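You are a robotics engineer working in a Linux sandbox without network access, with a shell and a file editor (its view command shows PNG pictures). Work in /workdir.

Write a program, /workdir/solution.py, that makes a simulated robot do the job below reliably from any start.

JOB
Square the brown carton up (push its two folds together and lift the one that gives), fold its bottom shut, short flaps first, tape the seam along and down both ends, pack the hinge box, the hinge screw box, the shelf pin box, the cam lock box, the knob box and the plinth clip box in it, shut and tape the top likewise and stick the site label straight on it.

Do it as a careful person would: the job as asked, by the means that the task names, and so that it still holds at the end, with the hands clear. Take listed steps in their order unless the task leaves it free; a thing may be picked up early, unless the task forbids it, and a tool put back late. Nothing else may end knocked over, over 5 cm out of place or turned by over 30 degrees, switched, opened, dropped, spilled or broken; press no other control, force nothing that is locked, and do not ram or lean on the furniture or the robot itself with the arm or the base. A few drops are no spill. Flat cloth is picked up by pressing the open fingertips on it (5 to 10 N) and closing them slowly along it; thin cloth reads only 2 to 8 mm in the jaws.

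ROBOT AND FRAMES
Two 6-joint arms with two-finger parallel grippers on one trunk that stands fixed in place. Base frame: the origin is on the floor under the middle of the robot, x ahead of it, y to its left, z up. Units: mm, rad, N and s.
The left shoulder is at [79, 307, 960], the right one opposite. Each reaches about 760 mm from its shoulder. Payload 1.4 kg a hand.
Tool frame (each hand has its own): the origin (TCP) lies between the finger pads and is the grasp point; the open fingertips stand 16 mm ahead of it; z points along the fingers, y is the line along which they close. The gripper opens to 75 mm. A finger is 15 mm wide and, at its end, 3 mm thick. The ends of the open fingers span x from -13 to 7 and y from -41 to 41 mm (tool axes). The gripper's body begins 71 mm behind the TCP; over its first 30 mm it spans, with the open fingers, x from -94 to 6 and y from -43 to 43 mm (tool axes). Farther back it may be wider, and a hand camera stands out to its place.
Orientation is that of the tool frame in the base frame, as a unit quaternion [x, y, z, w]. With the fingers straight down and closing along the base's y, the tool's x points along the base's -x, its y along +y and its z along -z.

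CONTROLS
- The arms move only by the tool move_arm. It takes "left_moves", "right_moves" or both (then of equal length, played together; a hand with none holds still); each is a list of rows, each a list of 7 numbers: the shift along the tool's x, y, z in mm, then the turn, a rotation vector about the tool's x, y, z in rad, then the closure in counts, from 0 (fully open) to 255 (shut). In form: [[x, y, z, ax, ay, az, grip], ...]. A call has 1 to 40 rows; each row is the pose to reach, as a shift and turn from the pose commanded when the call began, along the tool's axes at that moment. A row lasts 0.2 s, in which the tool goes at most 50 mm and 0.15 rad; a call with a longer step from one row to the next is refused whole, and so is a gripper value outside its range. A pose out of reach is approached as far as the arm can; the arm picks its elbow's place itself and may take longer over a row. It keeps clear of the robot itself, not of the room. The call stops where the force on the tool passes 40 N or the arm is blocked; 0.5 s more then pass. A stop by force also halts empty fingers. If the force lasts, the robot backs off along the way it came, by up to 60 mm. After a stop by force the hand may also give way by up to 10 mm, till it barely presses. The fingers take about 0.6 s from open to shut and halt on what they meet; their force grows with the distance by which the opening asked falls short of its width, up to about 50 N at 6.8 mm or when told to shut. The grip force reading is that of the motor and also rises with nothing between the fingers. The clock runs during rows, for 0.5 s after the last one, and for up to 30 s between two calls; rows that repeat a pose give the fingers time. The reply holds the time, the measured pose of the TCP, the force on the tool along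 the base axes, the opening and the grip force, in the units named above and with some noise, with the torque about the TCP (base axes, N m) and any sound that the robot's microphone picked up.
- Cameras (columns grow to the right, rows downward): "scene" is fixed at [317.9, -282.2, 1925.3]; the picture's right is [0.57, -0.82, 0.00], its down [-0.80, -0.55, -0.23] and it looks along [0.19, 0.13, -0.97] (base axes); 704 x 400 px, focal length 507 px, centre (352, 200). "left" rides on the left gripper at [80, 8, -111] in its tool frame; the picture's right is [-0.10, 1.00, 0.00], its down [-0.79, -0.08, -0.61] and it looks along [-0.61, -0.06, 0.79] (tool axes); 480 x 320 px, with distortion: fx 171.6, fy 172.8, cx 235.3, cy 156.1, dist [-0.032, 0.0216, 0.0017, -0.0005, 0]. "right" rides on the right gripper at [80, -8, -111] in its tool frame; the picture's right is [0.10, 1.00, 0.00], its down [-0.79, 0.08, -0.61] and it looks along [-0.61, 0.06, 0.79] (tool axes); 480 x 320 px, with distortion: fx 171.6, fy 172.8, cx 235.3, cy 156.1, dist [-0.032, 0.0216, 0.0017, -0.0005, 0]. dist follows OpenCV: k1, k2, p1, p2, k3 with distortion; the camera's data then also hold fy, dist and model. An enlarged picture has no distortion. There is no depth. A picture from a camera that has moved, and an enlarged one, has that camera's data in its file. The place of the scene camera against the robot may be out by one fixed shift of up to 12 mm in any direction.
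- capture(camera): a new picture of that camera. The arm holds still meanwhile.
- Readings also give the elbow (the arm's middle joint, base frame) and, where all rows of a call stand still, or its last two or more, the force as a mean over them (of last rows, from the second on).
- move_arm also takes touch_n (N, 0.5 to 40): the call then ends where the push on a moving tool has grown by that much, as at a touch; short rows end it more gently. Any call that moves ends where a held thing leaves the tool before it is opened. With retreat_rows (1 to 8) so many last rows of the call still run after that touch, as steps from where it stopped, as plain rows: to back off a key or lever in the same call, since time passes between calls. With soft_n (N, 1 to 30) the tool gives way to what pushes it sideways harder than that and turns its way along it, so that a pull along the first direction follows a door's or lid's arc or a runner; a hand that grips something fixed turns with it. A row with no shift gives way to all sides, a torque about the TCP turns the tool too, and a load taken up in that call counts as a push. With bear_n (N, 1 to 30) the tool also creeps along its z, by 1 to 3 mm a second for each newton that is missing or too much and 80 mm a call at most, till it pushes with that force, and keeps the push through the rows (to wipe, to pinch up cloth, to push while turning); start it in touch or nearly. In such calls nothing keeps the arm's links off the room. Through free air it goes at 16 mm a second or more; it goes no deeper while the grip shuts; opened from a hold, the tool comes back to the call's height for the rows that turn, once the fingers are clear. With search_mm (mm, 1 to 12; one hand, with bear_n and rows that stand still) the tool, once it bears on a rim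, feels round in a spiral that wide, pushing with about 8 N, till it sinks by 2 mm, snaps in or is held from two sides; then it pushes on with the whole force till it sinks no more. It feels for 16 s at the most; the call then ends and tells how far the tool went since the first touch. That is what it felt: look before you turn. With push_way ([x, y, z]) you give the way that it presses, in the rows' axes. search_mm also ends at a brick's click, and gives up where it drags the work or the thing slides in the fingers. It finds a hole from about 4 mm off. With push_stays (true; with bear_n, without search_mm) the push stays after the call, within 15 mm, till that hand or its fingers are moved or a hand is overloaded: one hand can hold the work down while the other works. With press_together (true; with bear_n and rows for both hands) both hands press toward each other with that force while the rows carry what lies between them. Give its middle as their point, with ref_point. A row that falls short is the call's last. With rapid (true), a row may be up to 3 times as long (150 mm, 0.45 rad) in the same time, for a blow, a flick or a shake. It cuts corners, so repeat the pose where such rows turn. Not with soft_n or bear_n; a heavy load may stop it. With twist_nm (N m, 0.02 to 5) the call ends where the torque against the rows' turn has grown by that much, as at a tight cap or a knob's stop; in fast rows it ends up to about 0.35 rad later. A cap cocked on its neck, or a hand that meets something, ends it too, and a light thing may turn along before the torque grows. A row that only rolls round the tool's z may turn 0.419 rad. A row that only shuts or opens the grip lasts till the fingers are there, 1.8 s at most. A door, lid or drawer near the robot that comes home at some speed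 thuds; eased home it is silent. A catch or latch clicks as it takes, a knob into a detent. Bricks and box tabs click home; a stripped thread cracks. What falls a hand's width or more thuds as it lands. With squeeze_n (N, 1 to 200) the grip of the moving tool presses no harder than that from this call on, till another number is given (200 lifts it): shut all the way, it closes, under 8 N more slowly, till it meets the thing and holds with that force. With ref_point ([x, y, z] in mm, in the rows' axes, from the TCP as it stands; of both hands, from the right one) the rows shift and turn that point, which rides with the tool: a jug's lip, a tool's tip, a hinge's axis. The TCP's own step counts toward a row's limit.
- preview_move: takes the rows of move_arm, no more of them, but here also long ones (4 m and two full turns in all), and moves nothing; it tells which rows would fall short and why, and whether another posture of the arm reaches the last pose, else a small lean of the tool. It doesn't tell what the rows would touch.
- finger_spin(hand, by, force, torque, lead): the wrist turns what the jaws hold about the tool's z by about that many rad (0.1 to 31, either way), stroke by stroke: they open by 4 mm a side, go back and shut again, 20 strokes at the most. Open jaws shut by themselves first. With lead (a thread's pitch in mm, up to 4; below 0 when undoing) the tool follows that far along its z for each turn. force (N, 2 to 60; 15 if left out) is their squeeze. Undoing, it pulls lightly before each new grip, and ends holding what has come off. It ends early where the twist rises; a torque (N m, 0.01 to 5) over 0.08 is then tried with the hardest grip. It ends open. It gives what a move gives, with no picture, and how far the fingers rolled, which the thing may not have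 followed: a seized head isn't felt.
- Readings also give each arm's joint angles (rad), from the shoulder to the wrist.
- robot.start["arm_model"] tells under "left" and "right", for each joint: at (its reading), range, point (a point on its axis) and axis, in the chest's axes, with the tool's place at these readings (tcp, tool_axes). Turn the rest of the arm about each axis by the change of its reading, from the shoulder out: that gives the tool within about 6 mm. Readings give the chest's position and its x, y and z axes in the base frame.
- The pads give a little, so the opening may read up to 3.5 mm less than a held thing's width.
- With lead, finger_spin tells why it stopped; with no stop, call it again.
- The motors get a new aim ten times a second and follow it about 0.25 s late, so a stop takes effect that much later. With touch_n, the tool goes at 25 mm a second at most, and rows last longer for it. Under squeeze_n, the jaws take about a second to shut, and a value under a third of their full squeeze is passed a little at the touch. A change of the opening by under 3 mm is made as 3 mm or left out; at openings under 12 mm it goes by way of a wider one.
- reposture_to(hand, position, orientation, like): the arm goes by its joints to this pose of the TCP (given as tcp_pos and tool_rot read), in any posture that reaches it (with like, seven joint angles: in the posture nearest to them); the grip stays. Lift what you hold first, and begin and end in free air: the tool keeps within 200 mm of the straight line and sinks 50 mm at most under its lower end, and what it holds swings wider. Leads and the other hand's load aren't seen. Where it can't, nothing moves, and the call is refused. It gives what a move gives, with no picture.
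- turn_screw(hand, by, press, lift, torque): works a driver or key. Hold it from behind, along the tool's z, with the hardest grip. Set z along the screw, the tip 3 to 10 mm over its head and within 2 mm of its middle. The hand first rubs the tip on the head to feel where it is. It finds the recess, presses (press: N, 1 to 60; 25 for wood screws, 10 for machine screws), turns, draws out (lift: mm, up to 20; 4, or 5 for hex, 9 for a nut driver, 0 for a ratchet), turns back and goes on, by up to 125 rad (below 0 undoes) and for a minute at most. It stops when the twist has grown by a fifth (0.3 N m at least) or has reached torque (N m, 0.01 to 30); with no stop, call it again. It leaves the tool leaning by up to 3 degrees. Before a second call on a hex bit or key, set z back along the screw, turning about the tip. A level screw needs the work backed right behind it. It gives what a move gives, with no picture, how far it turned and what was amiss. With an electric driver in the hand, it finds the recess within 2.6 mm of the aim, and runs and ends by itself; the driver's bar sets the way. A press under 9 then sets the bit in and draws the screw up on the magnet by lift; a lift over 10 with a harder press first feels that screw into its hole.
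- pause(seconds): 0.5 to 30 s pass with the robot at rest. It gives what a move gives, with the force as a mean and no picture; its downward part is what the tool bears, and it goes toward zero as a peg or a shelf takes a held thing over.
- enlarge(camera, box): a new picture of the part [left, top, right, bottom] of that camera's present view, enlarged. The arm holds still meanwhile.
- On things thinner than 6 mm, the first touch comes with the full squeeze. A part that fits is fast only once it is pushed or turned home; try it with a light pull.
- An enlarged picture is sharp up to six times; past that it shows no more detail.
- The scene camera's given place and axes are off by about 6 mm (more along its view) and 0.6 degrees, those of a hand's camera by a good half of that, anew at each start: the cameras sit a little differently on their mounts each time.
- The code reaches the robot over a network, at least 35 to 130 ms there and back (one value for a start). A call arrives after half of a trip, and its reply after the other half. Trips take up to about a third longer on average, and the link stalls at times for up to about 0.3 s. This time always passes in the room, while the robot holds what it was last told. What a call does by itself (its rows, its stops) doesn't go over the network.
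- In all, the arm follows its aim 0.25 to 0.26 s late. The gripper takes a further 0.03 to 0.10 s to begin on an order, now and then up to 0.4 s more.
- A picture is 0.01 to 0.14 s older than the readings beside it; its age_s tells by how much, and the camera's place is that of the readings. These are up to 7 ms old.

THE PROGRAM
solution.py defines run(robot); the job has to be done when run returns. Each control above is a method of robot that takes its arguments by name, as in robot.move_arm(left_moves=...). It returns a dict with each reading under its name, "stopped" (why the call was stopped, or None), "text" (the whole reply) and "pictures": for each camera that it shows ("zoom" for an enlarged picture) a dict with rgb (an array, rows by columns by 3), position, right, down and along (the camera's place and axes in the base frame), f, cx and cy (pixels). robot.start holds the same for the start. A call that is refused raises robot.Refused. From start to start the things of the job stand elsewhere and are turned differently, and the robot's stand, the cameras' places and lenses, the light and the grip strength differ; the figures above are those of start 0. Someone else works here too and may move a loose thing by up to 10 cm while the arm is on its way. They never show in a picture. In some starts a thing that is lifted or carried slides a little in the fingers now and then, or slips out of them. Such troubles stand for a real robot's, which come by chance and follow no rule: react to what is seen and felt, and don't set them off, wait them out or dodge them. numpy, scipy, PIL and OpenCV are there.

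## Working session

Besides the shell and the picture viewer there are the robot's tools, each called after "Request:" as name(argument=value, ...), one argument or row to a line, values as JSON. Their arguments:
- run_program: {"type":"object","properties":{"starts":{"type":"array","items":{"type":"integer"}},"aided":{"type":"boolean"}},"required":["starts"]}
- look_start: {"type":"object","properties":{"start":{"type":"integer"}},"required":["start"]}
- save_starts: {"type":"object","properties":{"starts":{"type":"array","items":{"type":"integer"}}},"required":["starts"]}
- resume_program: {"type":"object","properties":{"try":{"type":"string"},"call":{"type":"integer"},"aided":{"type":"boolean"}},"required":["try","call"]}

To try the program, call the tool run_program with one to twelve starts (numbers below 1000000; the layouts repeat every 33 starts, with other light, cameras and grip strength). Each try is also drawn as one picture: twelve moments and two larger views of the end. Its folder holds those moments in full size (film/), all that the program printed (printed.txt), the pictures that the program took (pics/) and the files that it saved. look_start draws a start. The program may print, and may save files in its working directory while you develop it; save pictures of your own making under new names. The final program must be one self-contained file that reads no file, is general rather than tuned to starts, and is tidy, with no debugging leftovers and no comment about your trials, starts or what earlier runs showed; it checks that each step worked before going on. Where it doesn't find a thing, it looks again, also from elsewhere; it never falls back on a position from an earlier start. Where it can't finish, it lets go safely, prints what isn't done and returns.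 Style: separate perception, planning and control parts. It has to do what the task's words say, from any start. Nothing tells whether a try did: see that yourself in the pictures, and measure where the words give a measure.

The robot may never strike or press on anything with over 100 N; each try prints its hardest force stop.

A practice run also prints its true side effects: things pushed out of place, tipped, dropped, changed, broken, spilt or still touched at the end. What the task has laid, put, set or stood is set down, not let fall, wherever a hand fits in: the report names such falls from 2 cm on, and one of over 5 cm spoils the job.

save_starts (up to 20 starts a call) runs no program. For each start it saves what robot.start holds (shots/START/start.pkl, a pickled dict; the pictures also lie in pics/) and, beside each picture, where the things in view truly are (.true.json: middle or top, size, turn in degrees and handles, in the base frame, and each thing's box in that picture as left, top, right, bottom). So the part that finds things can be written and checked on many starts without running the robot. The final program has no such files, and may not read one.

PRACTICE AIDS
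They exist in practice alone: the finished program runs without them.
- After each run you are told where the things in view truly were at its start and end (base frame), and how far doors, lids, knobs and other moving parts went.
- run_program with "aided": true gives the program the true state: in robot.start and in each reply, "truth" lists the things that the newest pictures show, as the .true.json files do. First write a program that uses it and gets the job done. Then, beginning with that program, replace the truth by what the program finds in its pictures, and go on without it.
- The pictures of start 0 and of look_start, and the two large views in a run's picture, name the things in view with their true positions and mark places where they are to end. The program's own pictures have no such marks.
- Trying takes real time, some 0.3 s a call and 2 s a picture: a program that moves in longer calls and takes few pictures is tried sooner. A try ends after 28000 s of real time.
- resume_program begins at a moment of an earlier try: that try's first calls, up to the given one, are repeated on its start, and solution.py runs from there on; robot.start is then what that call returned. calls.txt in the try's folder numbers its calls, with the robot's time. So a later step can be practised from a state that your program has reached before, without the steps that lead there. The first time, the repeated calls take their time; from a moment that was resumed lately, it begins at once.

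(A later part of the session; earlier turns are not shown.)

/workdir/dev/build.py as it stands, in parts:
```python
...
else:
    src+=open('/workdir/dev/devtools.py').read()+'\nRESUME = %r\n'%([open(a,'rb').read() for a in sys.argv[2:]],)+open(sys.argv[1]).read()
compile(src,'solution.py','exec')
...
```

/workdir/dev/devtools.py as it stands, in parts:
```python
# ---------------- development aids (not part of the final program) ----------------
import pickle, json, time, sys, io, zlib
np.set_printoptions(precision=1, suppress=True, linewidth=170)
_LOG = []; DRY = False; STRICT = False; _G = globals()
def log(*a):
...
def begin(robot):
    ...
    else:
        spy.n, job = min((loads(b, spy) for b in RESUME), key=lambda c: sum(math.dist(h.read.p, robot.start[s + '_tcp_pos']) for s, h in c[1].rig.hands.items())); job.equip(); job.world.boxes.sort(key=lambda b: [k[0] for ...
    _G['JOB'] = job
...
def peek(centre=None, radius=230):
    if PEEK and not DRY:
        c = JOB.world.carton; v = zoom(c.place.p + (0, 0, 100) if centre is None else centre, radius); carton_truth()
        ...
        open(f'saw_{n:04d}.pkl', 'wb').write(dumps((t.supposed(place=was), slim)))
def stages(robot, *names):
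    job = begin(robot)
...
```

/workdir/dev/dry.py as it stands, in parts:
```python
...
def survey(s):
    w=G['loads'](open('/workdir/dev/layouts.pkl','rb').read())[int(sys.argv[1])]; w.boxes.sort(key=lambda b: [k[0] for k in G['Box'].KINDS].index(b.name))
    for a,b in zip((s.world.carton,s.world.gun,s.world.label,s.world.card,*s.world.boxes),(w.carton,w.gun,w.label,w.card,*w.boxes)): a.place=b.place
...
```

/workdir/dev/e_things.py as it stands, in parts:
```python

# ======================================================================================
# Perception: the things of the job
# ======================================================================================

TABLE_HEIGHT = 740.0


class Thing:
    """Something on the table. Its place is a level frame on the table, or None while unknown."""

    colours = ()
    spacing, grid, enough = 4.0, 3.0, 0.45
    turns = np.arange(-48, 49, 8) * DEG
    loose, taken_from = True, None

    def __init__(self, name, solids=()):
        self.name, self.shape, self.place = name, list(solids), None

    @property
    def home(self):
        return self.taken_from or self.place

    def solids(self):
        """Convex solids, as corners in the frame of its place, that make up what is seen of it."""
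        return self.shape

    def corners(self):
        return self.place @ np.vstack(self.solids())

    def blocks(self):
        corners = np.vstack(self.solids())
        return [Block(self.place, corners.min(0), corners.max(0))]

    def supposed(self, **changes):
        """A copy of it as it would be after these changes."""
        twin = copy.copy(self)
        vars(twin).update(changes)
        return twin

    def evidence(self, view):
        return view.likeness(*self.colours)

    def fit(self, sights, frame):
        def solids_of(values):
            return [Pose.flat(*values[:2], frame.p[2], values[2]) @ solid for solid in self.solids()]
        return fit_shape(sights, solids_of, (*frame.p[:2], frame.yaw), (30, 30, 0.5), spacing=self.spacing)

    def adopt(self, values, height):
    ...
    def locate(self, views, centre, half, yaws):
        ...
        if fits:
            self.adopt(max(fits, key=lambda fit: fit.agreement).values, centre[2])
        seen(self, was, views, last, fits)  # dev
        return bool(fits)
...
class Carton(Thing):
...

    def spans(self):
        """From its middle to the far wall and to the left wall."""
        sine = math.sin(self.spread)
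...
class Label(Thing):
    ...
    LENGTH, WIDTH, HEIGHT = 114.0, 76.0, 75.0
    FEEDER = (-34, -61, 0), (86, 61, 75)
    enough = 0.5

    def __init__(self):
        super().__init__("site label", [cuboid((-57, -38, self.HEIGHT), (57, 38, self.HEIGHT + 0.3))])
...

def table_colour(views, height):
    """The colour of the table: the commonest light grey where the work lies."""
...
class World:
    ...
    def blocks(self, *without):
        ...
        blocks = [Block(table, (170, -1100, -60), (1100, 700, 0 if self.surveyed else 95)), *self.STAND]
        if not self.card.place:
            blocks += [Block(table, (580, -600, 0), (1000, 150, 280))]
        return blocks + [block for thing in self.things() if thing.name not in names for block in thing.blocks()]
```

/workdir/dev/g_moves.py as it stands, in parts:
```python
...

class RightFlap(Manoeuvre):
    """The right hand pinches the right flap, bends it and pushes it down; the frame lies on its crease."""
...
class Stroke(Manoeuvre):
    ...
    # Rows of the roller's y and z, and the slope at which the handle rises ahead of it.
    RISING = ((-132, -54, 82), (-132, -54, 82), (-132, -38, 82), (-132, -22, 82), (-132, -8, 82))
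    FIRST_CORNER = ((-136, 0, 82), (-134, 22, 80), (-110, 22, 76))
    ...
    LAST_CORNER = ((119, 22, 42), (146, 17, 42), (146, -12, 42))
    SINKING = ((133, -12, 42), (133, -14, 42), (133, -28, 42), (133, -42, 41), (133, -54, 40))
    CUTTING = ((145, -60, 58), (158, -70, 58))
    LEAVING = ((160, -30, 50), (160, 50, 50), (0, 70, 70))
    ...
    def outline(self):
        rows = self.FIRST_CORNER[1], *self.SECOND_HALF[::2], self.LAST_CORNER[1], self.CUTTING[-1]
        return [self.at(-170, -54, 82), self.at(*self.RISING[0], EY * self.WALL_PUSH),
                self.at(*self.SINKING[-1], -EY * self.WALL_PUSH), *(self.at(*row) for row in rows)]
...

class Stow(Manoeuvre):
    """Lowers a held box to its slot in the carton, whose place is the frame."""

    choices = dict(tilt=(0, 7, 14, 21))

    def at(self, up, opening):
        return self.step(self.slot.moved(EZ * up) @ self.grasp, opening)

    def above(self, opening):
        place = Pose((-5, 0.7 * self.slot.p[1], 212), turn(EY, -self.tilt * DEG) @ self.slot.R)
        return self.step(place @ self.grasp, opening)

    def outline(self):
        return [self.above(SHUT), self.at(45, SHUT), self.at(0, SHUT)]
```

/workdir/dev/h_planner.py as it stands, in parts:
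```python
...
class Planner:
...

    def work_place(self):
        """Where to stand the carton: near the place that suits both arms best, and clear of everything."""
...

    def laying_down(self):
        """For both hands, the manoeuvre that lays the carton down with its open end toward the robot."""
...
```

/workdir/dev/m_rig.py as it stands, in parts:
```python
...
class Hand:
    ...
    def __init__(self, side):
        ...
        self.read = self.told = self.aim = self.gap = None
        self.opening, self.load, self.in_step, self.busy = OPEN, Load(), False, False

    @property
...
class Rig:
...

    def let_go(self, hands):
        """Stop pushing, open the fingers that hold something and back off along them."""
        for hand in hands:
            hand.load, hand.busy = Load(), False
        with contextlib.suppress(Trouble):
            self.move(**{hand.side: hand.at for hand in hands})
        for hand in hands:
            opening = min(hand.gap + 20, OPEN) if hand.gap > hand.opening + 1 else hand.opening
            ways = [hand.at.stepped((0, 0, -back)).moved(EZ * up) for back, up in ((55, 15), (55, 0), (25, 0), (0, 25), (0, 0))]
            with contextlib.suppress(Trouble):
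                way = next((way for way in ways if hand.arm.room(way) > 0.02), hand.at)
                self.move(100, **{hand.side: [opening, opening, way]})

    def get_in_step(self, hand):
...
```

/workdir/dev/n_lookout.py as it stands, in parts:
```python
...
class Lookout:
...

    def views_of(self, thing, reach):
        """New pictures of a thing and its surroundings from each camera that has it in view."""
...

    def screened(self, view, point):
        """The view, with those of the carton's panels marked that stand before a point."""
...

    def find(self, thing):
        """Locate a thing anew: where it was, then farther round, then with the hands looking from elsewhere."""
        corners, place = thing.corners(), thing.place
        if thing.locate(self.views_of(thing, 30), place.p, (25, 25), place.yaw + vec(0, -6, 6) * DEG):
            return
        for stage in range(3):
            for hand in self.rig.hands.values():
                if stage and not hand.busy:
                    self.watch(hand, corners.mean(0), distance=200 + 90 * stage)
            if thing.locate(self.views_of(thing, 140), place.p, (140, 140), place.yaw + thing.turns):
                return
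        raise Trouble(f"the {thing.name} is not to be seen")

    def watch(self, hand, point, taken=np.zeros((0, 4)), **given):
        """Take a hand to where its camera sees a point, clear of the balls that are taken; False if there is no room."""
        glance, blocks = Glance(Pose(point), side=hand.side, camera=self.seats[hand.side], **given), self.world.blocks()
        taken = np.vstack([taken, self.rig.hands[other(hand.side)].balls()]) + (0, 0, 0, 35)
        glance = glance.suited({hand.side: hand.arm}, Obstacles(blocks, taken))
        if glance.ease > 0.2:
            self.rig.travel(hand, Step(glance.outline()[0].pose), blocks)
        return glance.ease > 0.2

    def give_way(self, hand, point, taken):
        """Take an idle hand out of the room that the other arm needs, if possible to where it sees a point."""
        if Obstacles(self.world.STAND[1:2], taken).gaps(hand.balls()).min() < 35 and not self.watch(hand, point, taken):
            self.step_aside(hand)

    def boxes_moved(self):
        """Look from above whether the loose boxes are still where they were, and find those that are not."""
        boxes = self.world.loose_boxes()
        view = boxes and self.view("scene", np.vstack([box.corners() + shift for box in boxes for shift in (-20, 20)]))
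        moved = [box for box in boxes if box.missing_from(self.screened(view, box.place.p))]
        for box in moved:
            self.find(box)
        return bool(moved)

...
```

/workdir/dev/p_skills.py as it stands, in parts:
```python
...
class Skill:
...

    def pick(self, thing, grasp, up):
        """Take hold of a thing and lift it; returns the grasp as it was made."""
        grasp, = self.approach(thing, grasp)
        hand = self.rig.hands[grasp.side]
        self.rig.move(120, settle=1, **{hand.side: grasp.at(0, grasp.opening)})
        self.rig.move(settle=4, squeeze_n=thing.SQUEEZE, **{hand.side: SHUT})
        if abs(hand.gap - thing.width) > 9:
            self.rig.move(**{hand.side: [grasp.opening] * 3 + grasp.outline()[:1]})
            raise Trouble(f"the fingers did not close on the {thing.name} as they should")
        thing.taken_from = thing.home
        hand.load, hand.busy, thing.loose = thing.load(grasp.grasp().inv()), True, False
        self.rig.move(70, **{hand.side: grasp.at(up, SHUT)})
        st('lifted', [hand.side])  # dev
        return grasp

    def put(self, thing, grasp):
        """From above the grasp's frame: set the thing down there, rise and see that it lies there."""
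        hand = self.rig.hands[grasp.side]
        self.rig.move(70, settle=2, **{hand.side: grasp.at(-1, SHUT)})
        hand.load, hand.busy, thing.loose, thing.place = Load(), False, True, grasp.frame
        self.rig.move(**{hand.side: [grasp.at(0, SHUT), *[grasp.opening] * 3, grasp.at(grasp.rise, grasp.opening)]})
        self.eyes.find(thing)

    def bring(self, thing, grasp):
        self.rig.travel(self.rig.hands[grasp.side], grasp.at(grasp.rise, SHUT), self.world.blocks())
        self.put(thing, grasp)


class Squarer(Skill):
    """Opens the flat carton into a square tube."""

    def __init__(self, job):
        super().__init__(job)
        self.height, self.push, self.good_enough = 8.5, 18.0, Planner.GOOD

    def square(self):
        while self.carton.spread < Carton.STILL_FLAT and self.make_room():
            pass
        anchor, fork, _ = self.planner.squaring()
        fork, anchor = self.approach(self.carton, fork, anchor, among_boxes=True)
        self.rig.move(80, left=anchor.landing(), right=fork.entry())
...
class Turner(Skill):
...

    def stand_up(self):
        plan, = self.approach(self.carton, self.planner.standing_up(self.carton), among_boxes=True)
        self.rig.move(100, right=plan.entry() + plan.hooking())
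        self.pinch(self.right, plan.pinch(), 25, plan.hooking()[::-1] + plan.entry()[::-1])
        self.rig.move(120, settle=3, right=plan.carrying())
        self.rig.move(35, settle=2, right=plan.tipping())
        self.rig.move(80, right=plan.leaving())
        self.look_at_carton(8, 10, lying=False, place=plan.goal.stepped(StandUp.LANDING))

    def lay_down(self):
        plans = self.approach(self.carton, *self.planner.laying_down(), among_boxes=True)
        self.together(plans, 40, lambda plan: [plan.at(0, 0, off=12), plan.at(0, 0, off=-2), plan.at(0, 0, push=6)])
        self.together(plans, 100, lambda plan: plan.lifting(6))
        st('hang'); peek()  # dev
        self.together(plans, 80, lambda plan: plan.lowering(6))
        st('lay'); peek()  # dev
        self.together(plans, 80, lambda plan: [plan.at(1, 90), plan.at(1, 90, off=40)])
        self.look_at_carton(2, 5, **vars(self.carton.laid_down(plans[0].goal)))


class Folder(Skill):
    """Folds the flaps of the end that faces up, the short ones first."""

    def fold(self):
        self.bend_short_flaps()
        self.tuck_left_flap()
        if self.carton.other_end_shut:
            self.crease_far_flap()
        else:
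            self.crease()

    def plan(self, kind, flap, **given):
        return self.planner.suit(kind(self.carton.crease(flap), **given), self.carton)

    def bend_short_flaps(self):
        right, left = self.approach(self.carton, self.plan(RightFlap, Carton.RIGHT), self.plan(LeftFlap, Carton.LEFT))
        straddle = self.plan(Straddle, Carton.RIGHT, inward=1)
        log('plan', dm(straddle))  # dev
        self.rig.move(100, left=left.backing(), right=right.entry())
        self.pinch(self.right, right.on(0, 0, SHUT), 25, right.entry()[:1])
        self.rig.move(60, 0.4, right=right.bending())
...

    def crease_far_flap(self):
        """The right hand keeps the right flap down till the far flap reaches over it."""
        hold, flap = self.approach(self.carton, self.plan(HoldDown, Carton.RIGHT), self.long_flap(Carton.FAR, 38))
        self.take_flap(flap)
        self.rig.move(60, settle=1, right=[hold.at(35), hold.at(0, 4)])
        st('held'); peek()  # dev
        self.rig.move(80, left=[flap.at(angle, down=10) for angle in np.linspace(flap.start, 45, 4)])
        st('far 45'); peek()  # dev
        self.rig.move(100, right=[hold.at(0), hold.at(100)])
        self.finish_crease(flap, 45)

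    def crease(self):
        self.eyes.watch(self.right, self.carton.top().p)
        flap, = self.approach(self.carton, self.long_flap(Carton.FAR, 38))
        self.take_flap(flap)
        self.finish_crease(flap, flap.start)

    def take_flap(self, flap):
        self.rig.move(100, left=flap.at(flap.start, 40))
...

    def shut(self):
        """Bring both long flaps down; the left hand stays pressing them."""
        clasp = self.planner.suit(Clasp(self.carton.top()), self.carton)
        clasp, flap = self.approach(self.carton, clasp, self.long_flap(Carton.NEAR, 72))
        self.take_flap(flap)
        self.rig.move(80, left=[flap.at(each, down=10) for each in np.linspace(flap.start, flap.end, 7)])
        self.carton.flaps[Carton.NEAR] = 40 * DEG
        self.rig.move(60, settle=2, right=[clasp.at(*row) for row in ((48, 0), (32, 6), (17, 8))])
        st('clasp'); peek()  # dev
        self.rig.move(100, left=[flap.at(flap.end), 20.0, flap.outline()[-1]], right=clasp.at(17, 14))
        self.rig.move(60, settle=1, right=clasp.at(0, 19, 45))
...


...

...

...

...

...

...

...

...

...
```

```bash
cd /workdir/dev && cp -r /workdir/dev /workdir/dev_bak1 && cat > /tmp/e.py <<'E'
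import sys; sys.path.insert(0,'/workdir/dev')
from ed import F
with F('e_things.py') as f:
    f.rep("    loose, taken_from = True, None\n", "    loose, taken_from, agreement, other_states = True, None, 0.0, ()\n")
    f.rep("""            self.adopt(max(fits, key=lambda fit: fit.agreement).values, centre[2])
""","""            best = max(fits, key=lambda fit: fit.agreement)
            self.agreement = best.agreement
            self.adopt(best.values, centre[2])
""")
    f.rep("""    FEEDER = (-34, -61, 0), (86, 61, 75)
    enough = 0.5
""","""    FEEDER = (-34, -61, 0), (86, 61, 75)
    PINCH, FREE_LENGTH, SQUEEZE = vec(-39, 0, 75), 94.0, 25.0
    width, enough = 0.5, 0.5
""")
    f.rep('''    def blocks(self):
        return [Block(self.place, *self.FEEDER), Block(self.place, (-57, -38, 70), (0, 38, 76))]
''','''    def blocks(self):
        return [Block(self.place, (-57, -38, 70), (0, 38, 76))]

    @staticmethod
    def droop(pitch):
        """The slope (degrees) at which it hangs from fingers of this pitch."""
        return pitch + 14 * math.cos(pitch * DEG)

    def hanging(self, place, pitch):
        """How it looks when it hangs from the fingers."""
        slope = Pose(self.PINCH, turn(EY, self.droop(pitch) * DEG))
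        return self.supposed(place=place, shape=[slope @ cuboid((-17, -38, 0), (self.FREE_LENGTH, 38, 0.3))])

    def load(self, place):
        """The label as the load of a hand in whose tool frame it has this place."""
        centres = [self.PINCH + (x, y, -x / 2) for x in (20, 60) for y in (-20, 20)]
        return Load(placed(place, balls_at(centres, 28)), 0.01)
''')
    f.rep('''        if not self.card.place:
''','''        if self.label.place:
            blocks += [Block(self.label.home, *Label.FEEDER)]
        if not self.card.place:
''')
    f.rep('''    def spans(self):
''','''    def taped_faces(self):
        """For the top and each end wall: a frame on the line that the tape has to cover, and half its length."""
        ends = {side: (self.top() @ Pose.aimed((0, sign * self.HALF_LENGTH, -19), sign * EY, EX), 13)
                for side, sign in zip(SIDES, (1, -1))}
        return {"top": (self.top(), 112), **ends}

    def spans(self):
''')
    f.rep('''def table_colour(views''','''def taped_share(view, face, half_length):
    """The share of a face's middle line that differs from the board on both sides of it; None if it isn't seen."""
    pixels = view.project(plane_grid(face, (50, half_length), 2))
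    seen = sample(view.hidden, pixels, 1.0).max(1) < 0.5
    tone = np.array([sample(part.astype(np.float32), pixels) for part in view.tone])[:, seen]
    middle, *sides = (tone[..., band].mean(-1) for band in (slice(21, 30), slice(0, 6), slice(45, 51)))
    contrast = np.min([np.linalg.norm(middle - side, axis=0) for side in sides], 0)
    if seen.any(): log('   tape', view.camera, round(seen.mean(), 2), I(100 * np.percentile(contrast, (0, 20, 50, 100))))  # dev
    return np.mean(contrast > 0.1) if seen.mean() > 0.6 else None


def table_colour(views''')
with F('g_moves.py') as f:
    f.rep("RISING = ((-132, -54, 82), (-132, -54, 82), (-132, -38, 82), (-132, -22, 82), (-132, -8, 82))",
          "RISING = ((-132, -45, 82), (-132, -45, 82), (-132, -33, 82), (-132, -20, 82), (-132, -8, 82))")
    f.rep("(133, -28, 42), (133, -42, 41), (133, -54, 40))","(133, -25, 42), (133, -35, 41), (133, -44, 40))")
    f.rep("CUTTING = ((145, -60, 58), (158, -70, 58))","CUTTING = ((145, -50, 58), (158, -60, 58))")
    f.rep("self.at(-170, -54, 82)","self.at(-170, -45, 82)")
    f.rep('''class RightFlap(''','''class Drag(Manoeuvre):
    """The right hand pinches the upright near flap and draws the carton to a goal; both frames lie on the crease."""

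    choices = dict(pitch=(90, 75, 105, 60), heading=(-90, 90))

    def at(self, share, up, opening):
        return Step(self.frame.toward(self.goal, share) @ facing((0, 0, 62 + up), self.heading, self.pitch), opening)

    def outline(self):
        return [self.at(0, 60, 45), self.at(0, 0, 45), self.at(1, 0, 45), self.at(1, 60, 45)]


class RightFlap(''')
    f.sub('class Stow(',None,'''class Stow(Manoeuvre):
    """Lowers a held box to its slot in the carton, whose place is the frame.

    In the far row the box is set down on its near edge, which keeps the wrist clear of the far flap.
    """

    choices = dict(tilt=(0, 7, 14, 21))

    def at(self, up, opening):
        x, _, z = self.slot.p
        slot = self.slot.swung(vec(4.5, 0, z), EY, -np.interp(z, (7, 40), (12, 3)) * DEG * (x > 0))
        return self.step(slot.moved(EZ * up) @ self.grasp, opening)

    def above(self, opening):
        place = Pose((-5, 0.7 * self.slot.p[1], 212), turn(EY, -self.tilt * DEG) @ self.slot.R)
        return self.step(place @ self.grasp, opening)

    def outline(self):
        return [self.above(SHUT), self.at(45, SHUT), self.at(0, SHUT)]


class LabelGrasp(Grasp):
    """By the faces of the label's free end, which the fingers bend up by the pitch."""

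    choices, opening, rise = dict(pitch=(15, 25, 35, 5, 45)), 26.0, 100.0

    def pinching(self, shift):
        return tilted(Label.PINCH + shift, EY, self.pitch) @ facing((0, 0, 0), self.twist, 0, self.roll, part=TIP_CORNER)

    def grasp(self):
        return self.pinching((0, 0, 0))

    def at(self, up, opening, back=0.0):
        return self.step(self.pinching((-back, 0, up + self.pitch / 4 * (opening == SHUT))), opening)

    def outline(self):
        return [self.at(0, self.opening, 35), self.at(0, self.opening, 8), self.at(self.rise, SHUT)]


class LabelLaying(LabelGrasp):
    """Sets the far end of the hanging label on its place, which is the frame, and lowers the rest."""

    choices = dict(pitch=(25, 35, 45))

    def reach(self, slope, up=0.0):
        """Where the fingers are, from their place on the flat label, when the label rises to them at this slope."""
        length = Label.FREE_LENGTH - np.interp(slope, (10, 30), (3, 0))
        return vec(Label.FREE_LENGTH - length * cos(slope), 0, length * sin(slope) + up)

    def hover(self):
        return self.reach(Label.droop(self.pitch), 30)

    def lowering(self):
        return [self.step(self.pinching(self.reach(slope)), SHUT) for slope in np.linspace(Label.droop(self.pitch), 10, 5)]

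    def leaving(self):
        return [self.step(self.pinching(self.reach(10, up) - EX * back), 12) for back, up in ((0, 0), (32, 0), (45, 30))]

    def outline(self):
        return [self.step(self.pinching(self.hover()), SHUT), *self.leaving()]


class Wipe(Manoeuvre):
    """The back of a left finger smooths the label down, lane by lane; the frame lies on the label."""

    side, choices = "left", dict(pitch=(42, 36), roll=(90, -90))

    def at(self, along, lane, up, force=0.0):
        return self.step(facing((along, lane, up + 2), 0, self.pitch, self.roll, part=TIP), SHUT, -EZ * force)

    def strokes(self):
        rows = (50, 14, 0), (50, 0, 0), (50, 0, 7), (-53, 0, 7), (-53, 0, 0), (-53, 14, 0)
        return [self.at(along, lane, up, force) for lane in (0, 14, -14, 28, -28) for along, up, force in rows]

    def outline(self):
        return [self.at(50, 0, 35), self.at(50, 28, 0, 7), self.at(50, -28, 0, 7), self.at(-53, -28, 0, 7)]
''')
with F('h_planner.py') as f:
    f.rep('''    def work_place(self):''','''    def gun_return(self):
        """Where to put the gun back: as it was found, or as near to that as the hand has room for."""
        home = self.world.gun.home
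        places = self.places(*home.p[:2, None] + vec(0, -18, 18), home.yaw + vec(0, 12, -12) * DEG)
        return choose(places, lambda place: min(1, self.carrying_gun(place).ease / self.GOOD),
                      lambda place: np.dot(home.gap(place), (0.01, 1)))[0]

    def work_place(self):''')
    f.rep('''    def laying_down(self):''','''    def dragging(self):
        """The manoeuvre that takes the standing carton to its work place; None if it is near enough."""
        carton, goal = self.world.carton, self.work_place()
        shift, angle = carton.place.gap(goal)
        if shift < 18 and angle < 3.5 * DEG:
            return None
        return self.suit(Drag(carton.crease(Carton.NEAR), goal=carton.supposed(place=goal).crease(Carton.NEAR)), carton)

    def laying_down(self):''')
    f.s+='''
    def labelling(self):
        """How to take the label, and how to lay it along the seam on the near half of the carton's top."""
        world = self.world

        @functools.cache
        def suited(side, twist, roll, way):
            place = world.carton.top() @ Pose.flat(-42, 0, 2 - Label.HEIGHT, way * DEG)
            hold = dict(side=side, twist=twist, roll=roll)
            return self.suit(LabelGrasp(world.label.place, **hold), world.label), self.suit(LabelLaying(place, **hold))

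        options = [("left", 0, 90, -90), ("left", 0, -90, -90), ("left", -15, 90, -90), ("left", -30, 90, -90),
                   ("right", -45, 90, 90), ("right", -60, 90, 90), ("right", -30, 90, 90), ("right", 0, -90, -90)]
        best, _ = choose(options, lambda option: min(each.ease for each in suited(*option)),
                         lambda option: 0.04 * options.index(option))
        return suited(*best)

    def wiping(self):
        label, carton = self.world.label, self.world.carton
        return self.suit(Wipe(Pose.flat(*label.place.p[:2], carton.top().p[2] + 2, carton.place.yaw - math.pi / 2)), carton)
'''
with F('m_rig.py') as f:
    f.rep('''        self.opening, self.load, self.in_step, self.busy = OPEN, Load(), False, False
''','''        self.opening, self.in_step = OPEN, False
        self.set_free()

    def set_free(self):
        self.thing, self.grasp, self.load, self.busy = None, None, Load(), False

    def take(self, thing, grasp):
        self.thing, self.grasp, self.load, self.busy = thing, grasp, thing.load(grasp.grasp().inv()), True

    def holds(self, thing):
        return abs(self.gap - thing.width) < 9

    def place_of_load(self, height):
        """The place at this height straight under what the hand carries."""
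        pose = self.at @ self.grasp.grasp().inv()
        return Pose.flat(*pose.p[:2], height, pose.yaw)
''')
    f.rep('''    def let_go(self, hands):
        """Stop pushing, open the fingers that hold something and back off along them."""
        for hand in hands:
            hand.load, hand.busy = Load(), False
        with contextlib.suppress(Trouble):
            self.move(**{hand.side: hand.at for hand in hands})
        for hand in hands:
            opening = min(hand.gap + 20, OPEN) if hand.gap > hand.opening + 1 else hand.opening
            ways = [hand.at.stepped((0, 0, -back)).moved(EZ * up) for back, up in ((55, 15), (55, 0), (25, 0), (0, 25), (0, 0))]
            with contextlib.suppress(Trouble):
                way = next((way for way in ways if hand.arm.room(way) > 0.02), hand.at)
                self.move(100, **{hand.side: [opening, opening, way]})
''','''    def stop_pushing(self, hands):
        if hands:
            with contextlib.suppress(Trouble):
                self.move(**{hand.side: hand.at for hand in hands})

    def let_go(self, hand):
        """Open the fingers if they hold something, and back off along them."""
        hand.set_free()
        opening = min(hand.gap + 20, OPEN) if hand.gap > hand.opening + 0.3 else hand.opening
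        ways = [hand.at.stepped(-EZ * back).moved(EZ * up) for back, up in ((55, 15), (55, 0), (25, 0), (0, 25))]
        with contextlib.suppress(Trouble):
            way = next((way for way in ways if hand.arm.room(way) > 0.02), hand.at)
            self.move(100, **{hand.side: [opening, opening, way]})
''')
with F('n_lookout.py') as f:
    f.sub('    def views_of(','    def screened(','''    def views_of(self, thing, corners, reach):
        """New pictures round a thing's corners from each camera that has them in view and doesn't carry it."""
        points = cuboid(corners.min(0) - (reach, reach, 0), corners.max(0) + (reach, reach, 0))
        carriers = [side for side, hand in self.rig.hands.items() if hand.thing and hand.thing.name == thing.name]
        views = [self.view(camera, points) for camera in self.wide
                 if camera not in carriers and self.shows(camera, points.mean(0))]
        return views if thing is self.world.carton else [self.screened(view, points.mean(0)) for view in views]

''')
    f.sub('    def find(','    def watch(','''    def find(self, thing):
        """Locate a thing anew: where it was, then farther round, then with the hands looking from elsewhere.

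        If it may also be in other states, the one that matches best is taken.
        """
        for stage in range(4):
            states = [state.supposed() for state in (thing, *thing.other_states)]
            corners = np.vstack([state.corners() for state in states])
            for hand in self.rig.hands.values():
                if stage > 1 and not hand.busy:
                    self.watch(hand, corners.mean(0), distance=110 + 90 * stage)
            reach, turns, needed = (140, thing.turns, 0) if stage else (25, vec(0, -6, 6) * DEG, thing.enough + 0.15)
            views = self.views_of(thing, corners, reach + 5)
            found = [state for state in states
                     if views and state.locate(views, state.place.p, (reach, reach), state.place.yaw + turns)]
            best = max(found, key=lambda state: state.agreement, default=None)
            if best and best.agreement > needed:
                vars(thing).update(vars(best), other_states=())
                return
        raise Trouble(f"the {thing.name} is not to be seen")

    def tape_on(self, name):
        """Whether the tape covers its line on one of the carton's faces; None if no camera gets to see that."""
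        face, half_length = self.world.carton.taped_faces()[name]
        camera, share = name if name in SIDES else "scene", None
        for slope in (40, 28, 52):
            if name in SIDES and not self.watch(self.rig.hands[name], face.p, distance=260, slope=slope):
                continue
            view = self.view(camera, face @ cuboid((-70, -half_length - 20, 0), (70, half_length + 20, 0)))
            share = taped_share(view, face, half_length)
            if share and share > 0.8:
                return True
        return None if share is None else False

''')
with F('p_skills.py') as f:
    f.sub('    def pick(','class Squarer','''    def pick(self, thing, grasp, up):
        """Take hold of a thing and lift it; returns the grasp as it was made."""
        grasp, = self.approach(thing, grasp)
        hand = self.rig.hands[grasp.side]
        self.rig.move(100, settle=1, **{hand.side: grasp.at(0, grasp.opening)})
        self.rig.move(15, settle=4, squeeze_n=thing.SQUEEZE, **{hand.side: grasp.at(0, SHUT)})
        if not hand.holds(thing):
            self.rig.move(**{hand.side: [grasp.opening] * 3 + grasp.outline()[:1]})
            raise Trouble(f"the fingers did not close on the {thing.name} as they should")
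        thing.taken_from, thing.loose = thing.home, False
        hand.take(thing, grasp)
        self.rig.move(70, **{hand.side: grasp.at(up, SHUT)})
        st('lifted', [hand.side])  # dev
        if not hand.holds(thing):
            raise Trouble(f"the {thing.name} slipped out of the fingers")
        return grasp

    def put(self, thing, grasp):
        """From above the grasp's frame: set the thing down there, rise and see that it lies there."""
        hand = self.rig.hands[grasp.side]
        self.rig.move(70, settle=2, **{hand.side: grasp.at(-1, SHUT)})
        hand.set_free()
        thing.loose, thing.place = True, grasp.frame
        self.rig.move(**{hand.side: [grasp.at(0, SHUT), *[grasp.opening] * 3, grasp.outline()[0]]})
        self.eyes.find(thing)

    def bring(self, thing, grasp):
        self.rig.travel(self.rig.hands[grasp.side], grasp.at(grasp.rise, SHUT), self.world.blocks())
        self.put(thing, grasp)

    def recover(self, hands):
        """After a trouble: stop pushing, back off, and put what is still held back where it was taken."""
        for hand in hands:
            if hand.thing and not hand.holds(hand.thing):
                hand.thing.loose, hand.thing.place = True, hand.place_of_load(self.world.height)
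                hand.set_free()
        self.rig.stop_pushing(hands)
        for hand in hands:
            if not hand.thing:
                self.rig.let_go(hand)
        for hand in hands * 2:
            if hand.thing:
                with contextlib.suppress(Trouble):
                    self.bring(hand.thing, hand.grasp)

    def give_up(self):
        """Let go of everything; what can't be put back is lowered till it rests on something."""
        self.recover([self.left, self.right])
        for hand in self.left, self.right:
            if hand.thing:
                with contextlib.suppress(Trouble):
                    drop = hand.at.p[2] - self.world.height - 25
                    self.rig.move(25, touch_n=12, **{hand.side: hand.at.moved(-EZ * drop)})
                self.rig.let_go(hand)


''')
    f.sub('    def stand_up(self):','class Folder','''    def stand_up(self):
        if not self.carton.lying:
            return
        plan, = self.approach(self.carton, self.planner.standing_up(self.carton), among_boxes=True)
        self.rig.move(100, right=plan.entry() + plan.hooking())
        self.pinch(self.right, plan.pinch(), 25, plan.hooking()[::-1] + plan.entry()[::-1])
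        self.expect(self.carton.supposed(lying=False, place=plan.goal.stepped(StandUp.LANDING)))
        self.rig.move(120, settle=3, right=plan.carrying())
        self.rig.move(35, settle=2, right=plan.tipping())
        self.rig.move(80, right=plan.leaving())
        self.look_at_carton(8, 10)
        if self.carton.lying:
            raise Trouble("the carton did not stand up")

    def lay_down(self):
        if self.carton.lying:
            return
        plans = self.approach(self.carton, *self.planner.laying_down(), among_boxes=True)
        self.together(plans, 40, lambda plan: [plan.at(0, 0, off=12), plan.at(0, 0, off=-2), plan.at(0, 0, push=6)])
        self.expect(self.carton.laid_down(plans[0].goal))
        self.together(plans, 100, lambda plan: plan.lifting(6))
        st('hang'); peek()  # dev
        self.together(plans, 80, lambda plan: plan.lowering(6))
        self.together(plans, 80, lambda plan: [plan.at(1, 90), plan.at(1, 90, off=40)])
        self.look_at_carton(2, 5)
        if not self.carton.lying:
            raise Trouble("the carton did not lie down")

    def expect(self, state):
        """The carton should get into this state, but it may stay as it is."""
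        vars(self.carton).update(vars(state), other_states=(self.carton.supposed(),))

    def straighten(self):
        """Draw the standing carton back to its work place if it has strayed from there."""
        drag = self.planner.dragging()
        if drag and drag.ease > 0.2:
            drag, = self.approach(self.carton, drag)
            self.rig.move(100, right=drag.at(0, 0, 45))
            self.pinch(self.right, drag.at(0, 0, SHUT), 35, drag.outline()[:1])
            self.rig.move(40, 0.2, settle=2, right=drag.at(1, 0, SHUT))
            self.rig.move(120, right=[45.0, 45.0, drag.at(1, 60, 45)])
            self.look_at_carton(3, 5)


''')
    f.sub('    def fold(self):','    def plan(self, kind','')
    f.sub('    def crease_far_flap(self):','    def take_flap','''    def crease_far_flap(self):
        """Where the right flap can't be overbent, the right hand keeps it down till the far flap reaches over it."""
        if self.carton.other_end_shut:
            hold, flap = self.approach(self.carton, self.plan(HoldDown, Carton.RIGHT), self.long_flap(Carton.FAR, 38))
            self.take_flap(flap)
            self.rig.move(60, settle=1, right=[hold.at(35), hold.at(0, 4)])
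            self.rig.move(80, left=[flap.at(angle, down=10) for angle in np.linspace(flap.start, 45, 4)])
            st('far 45'); peek()  # dev
            self.rig.move(100, right=[hold.at(0), hold.at(100)])
            self.finish_crease(flap, 45)
        else:
            self.eyes.watch(self.right, self.carton.top().p)
            flap, = self.approach(self.carton, self.long_flap(Carton.FAR, 38))
            self.take_flap(flap)
            self.finish_crease(flap, flap.start)

''')
    f.sub('    def shut(self):','class Taper','''    def shut(self):
        """Bring both long flaps down; the left hand stays pressing them."""
        if self.carton.flaps[2:].min() > 72 * DEG:
            press, = self.approach(self.carton, Press(self.carton.top()))
            self.rig.move(100, settle=1, left=[press.at(0), press.at(0, 19)])
        else:
            clasp, press = self.clasp(), Press(self.carton.top())
            self.rig.travel(self.left, press.at(40), self.world.blocks())
            self.rig.move(100, settle=1, left=[press.at(0), press.at(0, 19)],
                          right=[clasp.at(0, force, 45) for force in (19, 0)])
            self.rig.move(right=clasp.at(60, 0, 45))
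        self.left.busy, self.right.busy = True, False
        st('pressed', ['left']); peek()  # dev
        if abs((press.frame.inv() @ self.left.at @ TIP_CORNER)[2] - 2) > 12:
            raise Trouble("the long flaps do not lie flat")

    def clasp(self):
        """The left hand folds the near flap, and the right hand takes both long flaps over and holds them flat."""
        clasp = self.planner.suit(Clasp(self.carton.top()), self.carton)
        clasp, flap = self.approach(self.carton, clasp, self.long_flap(Carton.NEAR, 72))
        self.take_flap(flap)
        self.rig.move(80, left=[flap.at(each, down=10) for each in np.linspace(flap.start, flap.end, 7)])
        self.carton.flaps[Carton.NEAR] = 40 * DEG
        self.rig.move(60, settle=2, right=[clasp.at(*row) for row in ((48, 0), (32, 6), (17, 8))])
        st('clasp'); peek()  # dev
        self.rig.move(100, left=[flap.at(flap.end), 20.0, flap.outline()[-1]], right=clasp.at(17, 14))
        self.rig.move(60, settle=1, right=clasp.at(0, 19, 45))
        st('flat')  # dev
        self.right.busy = True
        self.look_at_carton(3, 2, flaps=np.full(4, math.pi / 2))
        return clasp


''')
    f.rep('''    def lift_gun(self):''','''    def return_gun(self):
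        self.lay_gun(self.planner.gun_return())
        shift, angle = self.gun.place.gap(self.gun.home)
        if shift > 38 or angle > 22 * DEG:
            raise Trouble("the tape gun does not lie as it was found")

    def lift_gun(self):''')
    f.rep('''        self.look_at_carton(3, 5)

    def stroke(''','''        self.look_at_carton(3, 5)
        for face in (*SIDES, "top"):
            if self.eyes.tape_on(face) is False:
                raise Trouble(f"tape is missing on the carton's {face} face")

    def stroke(''')
    f.sub('    def inspect(self):','class Packer','\n')
    f.sub('class Packer',None,'''class Packer(Skill):
    """Puts the boxes into the carton."""

    def pack(self):
        for _ in range(4 * len(self.world.boxes)):
            if not self.world.loose_boxes():
                return
            self.job.persist(self.pack_next, self.eyes.boxes_moved)
        raise Trouble("a box cannot be brought within the right hand's reach")

    def pack_next(self):
        """Stow the next box, or bring it to a place from which it can be stowed."""
        grasp, *laying = self.planner.next_box()
        if laying:
            hand, idle = self.rig.hands[grasp.side], self.rig.hands[other(grasp.side)]
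            self.eyes.give_way(idle, laying[0].frame.p, np.vstack([each.balls(hand.arm) for each in (grasp, *laying)]))
            self.pick(grasp.box, grasp, grasp.rise)
            self.bring(grasp.box, *laying)
        else:
            self.stow(self.pick(grasp.box, grasp, grasp.rise))

    def stow(self, grasp):
        box, opening = grasp.box, grasp.box.width + 6
        stow, = self.job.persist(lambda: self.approach(self.carton, self.planner.stowing(grasp)))
        self.rig.move(120, right=stow.at(45, SHUT))
        self.rig.move(50, settle=1, right=stow.at(-3, SHUT))
        st('down', ['right']); log('   off', stow.frame.R.T @ (self.right.at.p - stow.at(0, SHUT).pose.p))  # dev
        if not self.right.holds(box) or self.right.at.gap(stow.at(0, SHUT).pose)[0] > 16:
            self.rig.move(120, right=[stow.at(45, SHUT), stow.above(SHUT)])
            raise Trouble(f"the {box.name} did not get down to its place in the carton")
        self.right.set_free()
        box.place = stow.frame @ stow.slot
        self.carton.contents += (box,)
        self.rig.move(120, right=[stow.at(0, SHUT), *[opening] * 3, stow.at(45, opening), stow.above(opening)])
        view = self.eyes.view("right"); cv2.imwrite(f'peek_{self.rig.robot.n:04d}.jpg', overlay(view, self.carton.contents)); t = self.rig.robot.truth.get(box.name)  # dev
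        log('   missing', box.missing_from(view), 'slot', I(box.place.p), round(box.place.yaw / DEG), t and (t['centre'], t['yaw'], t.get('tilt')))  # dev


class Labeller(Skill):
    """Sticks the label on the shut carton."""

    def stick(self):
        label = self.world.label
        if not label.loose:
            return
        grasp, laying = self.planner.labelling()
        hand = self.rig.hands[grasp.side]
        self.pick(label, grasp, grasp.rise)
        laying = self.lined_up(*self.approach(self.carton, laying))
        self.rig.move(40, settle=1, **{hand.side: [laying.outline()[0], *laying.lowering()]})
        hand.set_free()
        st('laid', [hand.side]); peek(laying.frame.p + (0, 0, 75), 100)  # dev
        self.rig.move(40, **{hand.side: [12.0] * 3 + laying.leaving()})

    def lined_up(self, laying):
        """The manoeuvre, shifted and turned by as much as the label is seen to hang off its course."""
        self.rig.hands[laying.side].load = Load()
        expected = laying.frame.stepped(laying.hover())
        hanging = self.world.label.hanging(expected, laying.pitch)
        self.eyes.find(hanging)
        self.world.label.place = laying.frame
        return laying.varied(frame=expected @ hanging.place.inv() @ laying.frame)

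    def smooth(self):
        label = self.world.label
        self.eyes.find(label)
        wipe, = self.approach(self.carton, self.planner.wiping())
        self.rig.move(90, left=[*wipe.strokes(), wipe.at(-120, 0, 60)])
        self.look_at_carton()
        self.eyes.find(label)
        corners = self.carton.top().inv() @ label.corners()
        askew = abs(wrap(label.place.yaw - self.carton.place.yaw - math.pi / 2, math.pi))
        log('   label', I(corners.mean(0)), askew / DEG, {k: v for k, v in self.rig.robot.truth.get('site label', {}).items() if k != 'box'})  # dev
        if askew > 5 * DEG or np.any(np.abs(corners[:, :2]) > (Carton.HALF_WIDTH + 2, Carton.HALF_LENGTH)):
            print(f"Not done well: the label is {askew / DEG:.0f} degrees askew or reaches over an edge.")
''')
with F('z_job.py') as f:
    f.s='''

# ======================================================================================
# The job
# ======================================================================================

class Job:
    """Does the steps in their order, each until it has worked."""

    def __init__(self, robot):
        self.rig, self.world = Rig(robot), World()
        self.eyes = Lookout(self.rig, self.world)
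        self.planner = Planner({side: hand.arm for side, hand in self.rig.hands.items()}, self.world)
        self.equip()

    def equip(self):
        self.squarer, self.turner, self.taper = Squarer(self), Turner(self), Taper(self)
        self.folder, self.packer, self.labeller = Folder(self), Packer(self), Labeller(self)

    def persist(self, step, look_again=None, attempts=4):
        """Do a step; after a trouble let go, look again and have another go."""
        hands = [hand for hand in self.rig.hands.values() if not hand.busy]
        for left in reversed(range(attempts)):
            try:
                return step()
            except Trouble as trouble:
                log('TROUBLE', self.rig.robot.n, trouble); peek()  # dev
                Skill(self).recover(hands)
                if not left or any(hand.thing and not hand.holds(hand.thing) for hand in self.rig.hands.values()):
                    raise
                print(f"Trying again, since {trouble}.")
                if look_again:
                    look_again()

    def seal(self):
        self.folder.shut()
        self.taper.tape()

    def withdraw(self):
        for hand in self.rig.hands.values():
            self.eyes.step_aside(hand)

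    def steps(self):
        """For each step: what it is for, the step, how to look again after a trouble, and how often to try."""
        turner, folder, taper = self.turner, self.folder, self.taper
        carton, gun, label = (functools.partial(self.eyes.find, thing)
                              for thing in (self.world.carton, self.world.gun, self.world.label))

        def closing(end):
            steps = turner.straighten, folder.bend_short_flaps, folder.tuck_left_flap, folder.crease_far_flap
            return [*((f"fold the {end}", step, folder.look_again, 3) for step in (*steps, turner.straighten)),
                    (f"tape the {end}", self.seal, folder.look_again, 4)]

        return [("find the things", self.eyes.survey, None, 2),
                ("square the carton up", self.squarer.square, carton, 7),
                ("stand the carton up", turner.stand_up, carton, 4),
                ("lay the tape gun ready", taper.park_gun, gun, 4),
                *closing("bottom"),
                *(("turn the carton over", step, carton, 4) for step in (turner.lay_down, turner.stand_up, turner.straighten)),
                ("pack the boxes", self.packer.pack, None, 1),
                *closing("top"),
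                ("put the tape gun back", taper.return_gun, gun, 4),
                ("stick the label on", self.labeller.stick, label, 3),
                ("smooth the label down", self.labeller.smooth, carton, 3),
                ("take the hands away", self.withdraw, None, 2)]

    def run(self):
        steps = self.steps()
        for done, (_, *step) in enumerate(steps):
            if not dev_step(self, done, step[0]): continue  # dev
            try:
                self.persist(*step)
            except Exception as trouble:
                log('GAVE UP', self.rig.robot.n, trouble if isinstance(trouble, Trouble) else traceback.format_exc())  # dev
                Skill(self).give_up()
                undone = dict.fromkeys(purpose for purpose, *_ in steps[done:])
                print(f"Stopped, since {trouble}. Not done: {', '.join(undone)}.")
                return
        print("The carton is packed, taped and labelled.")


def run(robot):
    return begin(robot).run()  # dev
    Job(robot).run()
'''
with F('p_skills.py') as f:
    f.rep('''    def plan(self, kind, flap''','''    def look_again(self):
        """After a trouble, long flaps that nothing holds have sprung up, and any flap may be partly bent."""
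        doubt = vec(6, 20, 20, 15, 15) * DEG
        sprung = np.minimum(self.carton.flaps, vec(90, 90, 48, 48) * DEG)
        vars(self.carton).update(doubt=doubt, other_states=(self.carton.supposed(flaps=sprung, doubt=doubt),))
        self.eyes.find(self.carton)
        self.carton.doubt = np.minimum(doubt, 3 * DEG)

    def plan(self, kind, flap''')
with F('devtools.py') as f:
    f.rep('import pickle,','import traceback, pickle,')
    f.sub('def stages(',None,'''FIRST = None; LAST = 99
def dev_step(job, k, step):
    if k < (getattr(job, 'at_step', 0) if FIRST is None else FIRST) or k > LAST + 1: return False
    if k > getattr(job, 'at_step', 0): job.at_step = k; checkpoint(job, f'{k:02d}'); _LOG[-1] += ' -> ' + step.__name__
    return k <= LAST
''')
    f.rep("; job.equip();","; job.equip(); [vars(h).setdefault('thing', None) for h in job.rig.hands.values()];")
    f.rep("    if PEEK and not DRY:","    if PEEK and not DRY and JOB.world.carton.place:")
E
python3 /tmp/e.py && cat dry.py && echo "FIRST=20" > exp/b.py && echo "" > exp/a.py && python3 build.py exp/b.py ../runs/065_start7/cp_inspect.pkl && python3 -c "
from off import *
n,job=loads(open('../runs/065_start7/cp_inspect.pkl','rb').read()); job.equip()
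for k,s in enumerate(job.steps()): print(k,s[1].__name__,end='; ')
print([dm(m) for m in job.planner.labelling()], I(job.planner.gun_return().p))"
```

```text
# dry.py: run /workdir/solution.py against an ideal robot (no physics)
import pickle,sys,os,numpy as np
os.chdir('/tmp'); G={}; import re; src=open('/workdir/solution.py').read(); i=src.index('    def approach(self, thing'); src=src[:i]+re.sub(r'if [^\n]*\.gap [^\n]*:','if 0:',src[i:]); src=src.replace('if not 7 < flat - self.span() < 32','if 0').replace('if self.span() < 380','if 0'); exec(compile(src,'/workdir/solution.py','exec'),G)
Pose,Rotation,SIDES=G['Pose'],G['Rotation'],G['SIDES']
class Fake:
    class Refused(Exception): pass
    def __init__(s):
        s.start=pickle.load(open(f'/workdir/shots/{sys.argv[1] if len(sys.argv)>1 else 7}/start.pkl','rb')); s.pics=s.start['pictures']; s.clock=0
        s.P={h:Pose(s.start[h+'_tcp_pos'],Rotation.from_quat(s.start[h+'_tool_rot']).as_matrix()) for h in SIDES}; s.g={h:0 for h in SIDES}
        if G['RESUME']:
            H=G['loads'](G['RESUME'][0])[1].rig.hands; s.P={h:H[h].told for h in SIDES}; s.g={h:255-H[h].opening*3.4 for h in SIDES}
        s.start.update(s.r())
    def r(s):
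        d=dict(stopped=None,text='clock',clock=s.clock)
        for h in SIDES: d.update({h+'_tcp_pos':s.P[h].p,h+'_tool_rot':Rotation.from_matrix(s.P[h].R).as_quat(),h+'_contact_force':[0,0,0],h+'_moment':[0,0,0],h+'_finger_gap':75*(1-s.g[h]/255)})
        return d
    def move_arm(s,**k):
        for h in SIDES:
            if h+'_moves' in k:
                P=[Pose()]+[Pose(r[:3],G['spun'](r[3:6])) for r in k[h+'_moves']]; g=np.max([a.gap(b) for a,b in zip(P,P[1:])],0); assert g[0]<50 and g[1]<.15,g
                r=k[h+'_moves'][-1]; s.P[h]=s.P[h]@P[-1]; s.g[h]=r[6]; n=len(k[h+'_moves'])
        s.clock+=n*.2+.6; return s.r()
    def reposture_to(s,hand,position,orientation): s.P[hand]=Pose(position,Rotation.from_quat(orientation).as_matrix()); return s.r()
    def pause(s,seconds): return s.r()
    def capture(s,camera): return dict(pictures=s.pics,text='clock')
    def enlarge(s,camera,box): return dict(pictures={'zoom':s.pics[camera]},text='clock')
G['DRY']=True
def survey(s):
    w=G['loads'](open('/workdir/dev/layouts.pkl','rb').read())[int(sys.argv[1])]; w.boxes.sort(key=lambda b: [k[0] for k in G['Box'].KINDS].index(b.name))
    for a,b in zip((s.world.carton,s.world.gun,s.world.label,s.world.card,*s.world.boxes),(w.carton,w.gun,w.label,w.card,*w.boxes)): a.place=b.place
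    s.world.edge=round(w.edge/50-.3)*50
    for h in (s.rig.right,s.rig.left): s.step_aside(h)
    s.world.surveyed=True
G['Lookout'].survey=survey; G['Lookout'].boxes_moved=lambda s:False; G['Lookout'].find=lambda *a,**k: None
G['log']=lambda *a: print(*[f'{x:.2f}' if isinstance(x,float) else x for x in a]) if str(a[0]).strip().startswith(('??','plan','TROUBLE')) else None
f=Fake(); G['run'](f); print('dry ok',round(f.clock),'s')
0 survey; 1 square; 2 stand_up; 3 park_gun; 4 straighten; 5 bend_short_flaps; 6 tuck_left_flap; 7 crease_far_flap; 8 straighten; 9 seal; 10 lay_down; 11 stand_up; 12 straighten; 13 pack; 14 straighten; 15 bend_short_flaps; 16 tuck_left_flap; 17 crease_far_flap; 18 straighten; 19 seal; 20 return_gun; 21 stick; 22 smooth; 23 withdraw; ['LabelGrasp(25) 1.00', 'LabelLaying(45) 0.66'] 463,-506,741
```

```bash
cd /workdir/dev && cat > /tmp/e.py <<'E'
import sys; sys.path.insert(0,'/workdir/dev')
from ed import F
with F('h_planner.py') as f:
    f.rep('''on the near half of the carton's top."""
        world = self.world
''','''on the near half of the carton's top."""
        world = self.world
        close_work = self.supposing(carton=world.carton.supposed(place=world.carton.place.moved(-6 * EZ)))
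''')
    f.rep("            return self.suit(LabelGrasp(world.label.place, **hold), world.label), self.suit(LabelLaying(place, **hold))",
"""            grasp = self.suit(LabelGrasp(world.label.place, **hold), world.label)
            return grasp, close_work.suit(LabelLaying(place, **hold))""")
with F('dry.py') as f:
    f.rep("G['DRY']=True","G['DRY']=True; G['Hand'].holds=lambda s,t:True; G['taped_share']=lambda *a:1")
    f.rep("'TROUBLE')","'TROUBLE','GAVE')")
E
python3 /tmp/e.py; python3 build.py exp/a.py; OMP_NUM_THREADS=1 timeout 500 python3 dry.py 6 | tr '\n' ';' | sed 's/plan //g'; python3 build.py exp/b.py ../runs/065_start7/cp_inspect.pkl
```

```text
Traceback (most recent call last):
  File "/workdir/dev/dry.py", line 36, in <module>
    f=Fake(); G['run'](f); print('dry ok',round(f.clock),'s')
              ~~~~~~~~^^^
  File "/workdir/solution.py", line 2835, in run
    return begin(robot).run()  # dev
           ~~~~~~~~~~~~~~~~^^
  File "/workdir/solution.py", line 2822, in run
    if not dev_step(self, done, step[0]): continue  # dev
           ~~~~~~~~^^^^^^^^^^^^^^^^^^^^^
  File "/workdir/solution.py", line 2949, in dev_step
    if k > getattr(job, 'at_step', 0): job.at_step = k; checkpoint(job, f'{k:02d}'); _LOG[-1] += ' -> ' + step.__name__
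                                                                                     ~~~~^^^^
IndexError: list index out of range
```

```bash
cd /workdir/dev && sed -i "s/^_LOG = \[\]/_LOG = ['']/" devtools.py; python3 build.py exp/a.py; OMP_NUM_THREADS=1 timeout 500 python3 dry.py 6 | tr '\n' ';' | sed 's/plan //g'; python3 build.py exp/b.py ../runs/065_start7/cp_inspect.pkl
```

```text
Fork(64) 1.00 Anchor(75 22) 0.91;StandUp(40 70 -90) 0.95;GunCarry(75) 1.00;RightFlap(61) 1.00 LeftFlap(42 -85) 1.00;Straddle(73) 0.97;Straddle(80) 1.00;LongFlap(12) 1.00;Clasp(78 90 -40) 1.00 LongFlap(12) 1.00;TROUBLE 77 the long flaps do not lie flat;Trying again, since the long flaps do not lie flat.;Press() 0.00;TROUBLE 82 the long flaps do not lie flat;Trying again, since the long flaps do not lie flat.;Press() 0.00;TROUBLE 87 the long flaps do not lie flat;Trying again, since the long flaps do not lie flat.;Press() 0.00;TROUBLE 92 the long flaps do not lie flat;GAVE UP 95 the long flaps do not lie flat;Stopped, since the long flaps do not lie flat. Not done: tape the bottom, turn the carton over, pack the boxes, fold the top, tape the top, put the tape gun back, stick the label on, smooth the label down, take the hands away.;dry ok 216 s;
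```

```bash
cd /workdir/dev && sed -i "s/.replace('if self.span() < 380','if 0')/.replace('if self.span() < 380','if 0').replace('[2] - 2) > 12','[2] - 2) > 1200')/" dry.py; python3 build.py exp/a.py; OMP_NUM_THREADS=1 timeout 500 python3 dry.py 6 | tail -n +8 | tr '\n' ';' | sed 's/plan //g'; python3 build.py exp/b.py ../runs/065_start7/cp_inspect.pkl
```

```text
Clasp(78 90 -40) 1.00 LongFlap(12) 1.00;GunHold(105) 1.00;Stroke() 1.00;Steady(-105 12) 1.00;LayDown(80 80 48) 1.00 LayDown(40 60 48) 1.00;StandUp(35 80 -90) 1.00;BoxGrasp(84 20 0 0) 1.00;BoxGrasp(55 20 0 0) 1.00;Stow(0) 1.00;BoxGrasp(84 20 0 0) 1.00;BoxGrasp(55 20 0 0) 1.00;Stow(0) 1.00;BoxGrasp(72 12 0 0) 1.00;BoxGrasp(84 20 0 0) 1.00;Stow(7) 1.00;BoxGrasp(72 20 0 0) 1.00;BoxGrasp(84 20 0 0) 1.00;Stow(7) 1.00;BoxGrasp(60 20 -15 -20) 0.60;BoxGrasp(84 20 0 0) 1.00;Stow(7) 1.00;BoxGrasp(84 20 0 0) 1.00;Stow(7) 1.00;RightFlap(75) 1.00 LeftFlap(42 -85) 1.00;Straddle(80) 1.00;Straddle(80) 1.00;HoldDown(8 92) 1.00 LongFlap(12) 0.94;Clasp(90 90 -40) 1.00 LongFlap(12) 1.00;GunHold(105) 1.00;Stroke() 1.00;Steady(-113 12) 0.88;GunCarry(75) 1.00;LabelGrasp(45) 1.00;LabelLaying(25) 1.00;Wipe(36 90) 1.00;The carton is packed, taped and labelled.;dry ok 772 s;
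```

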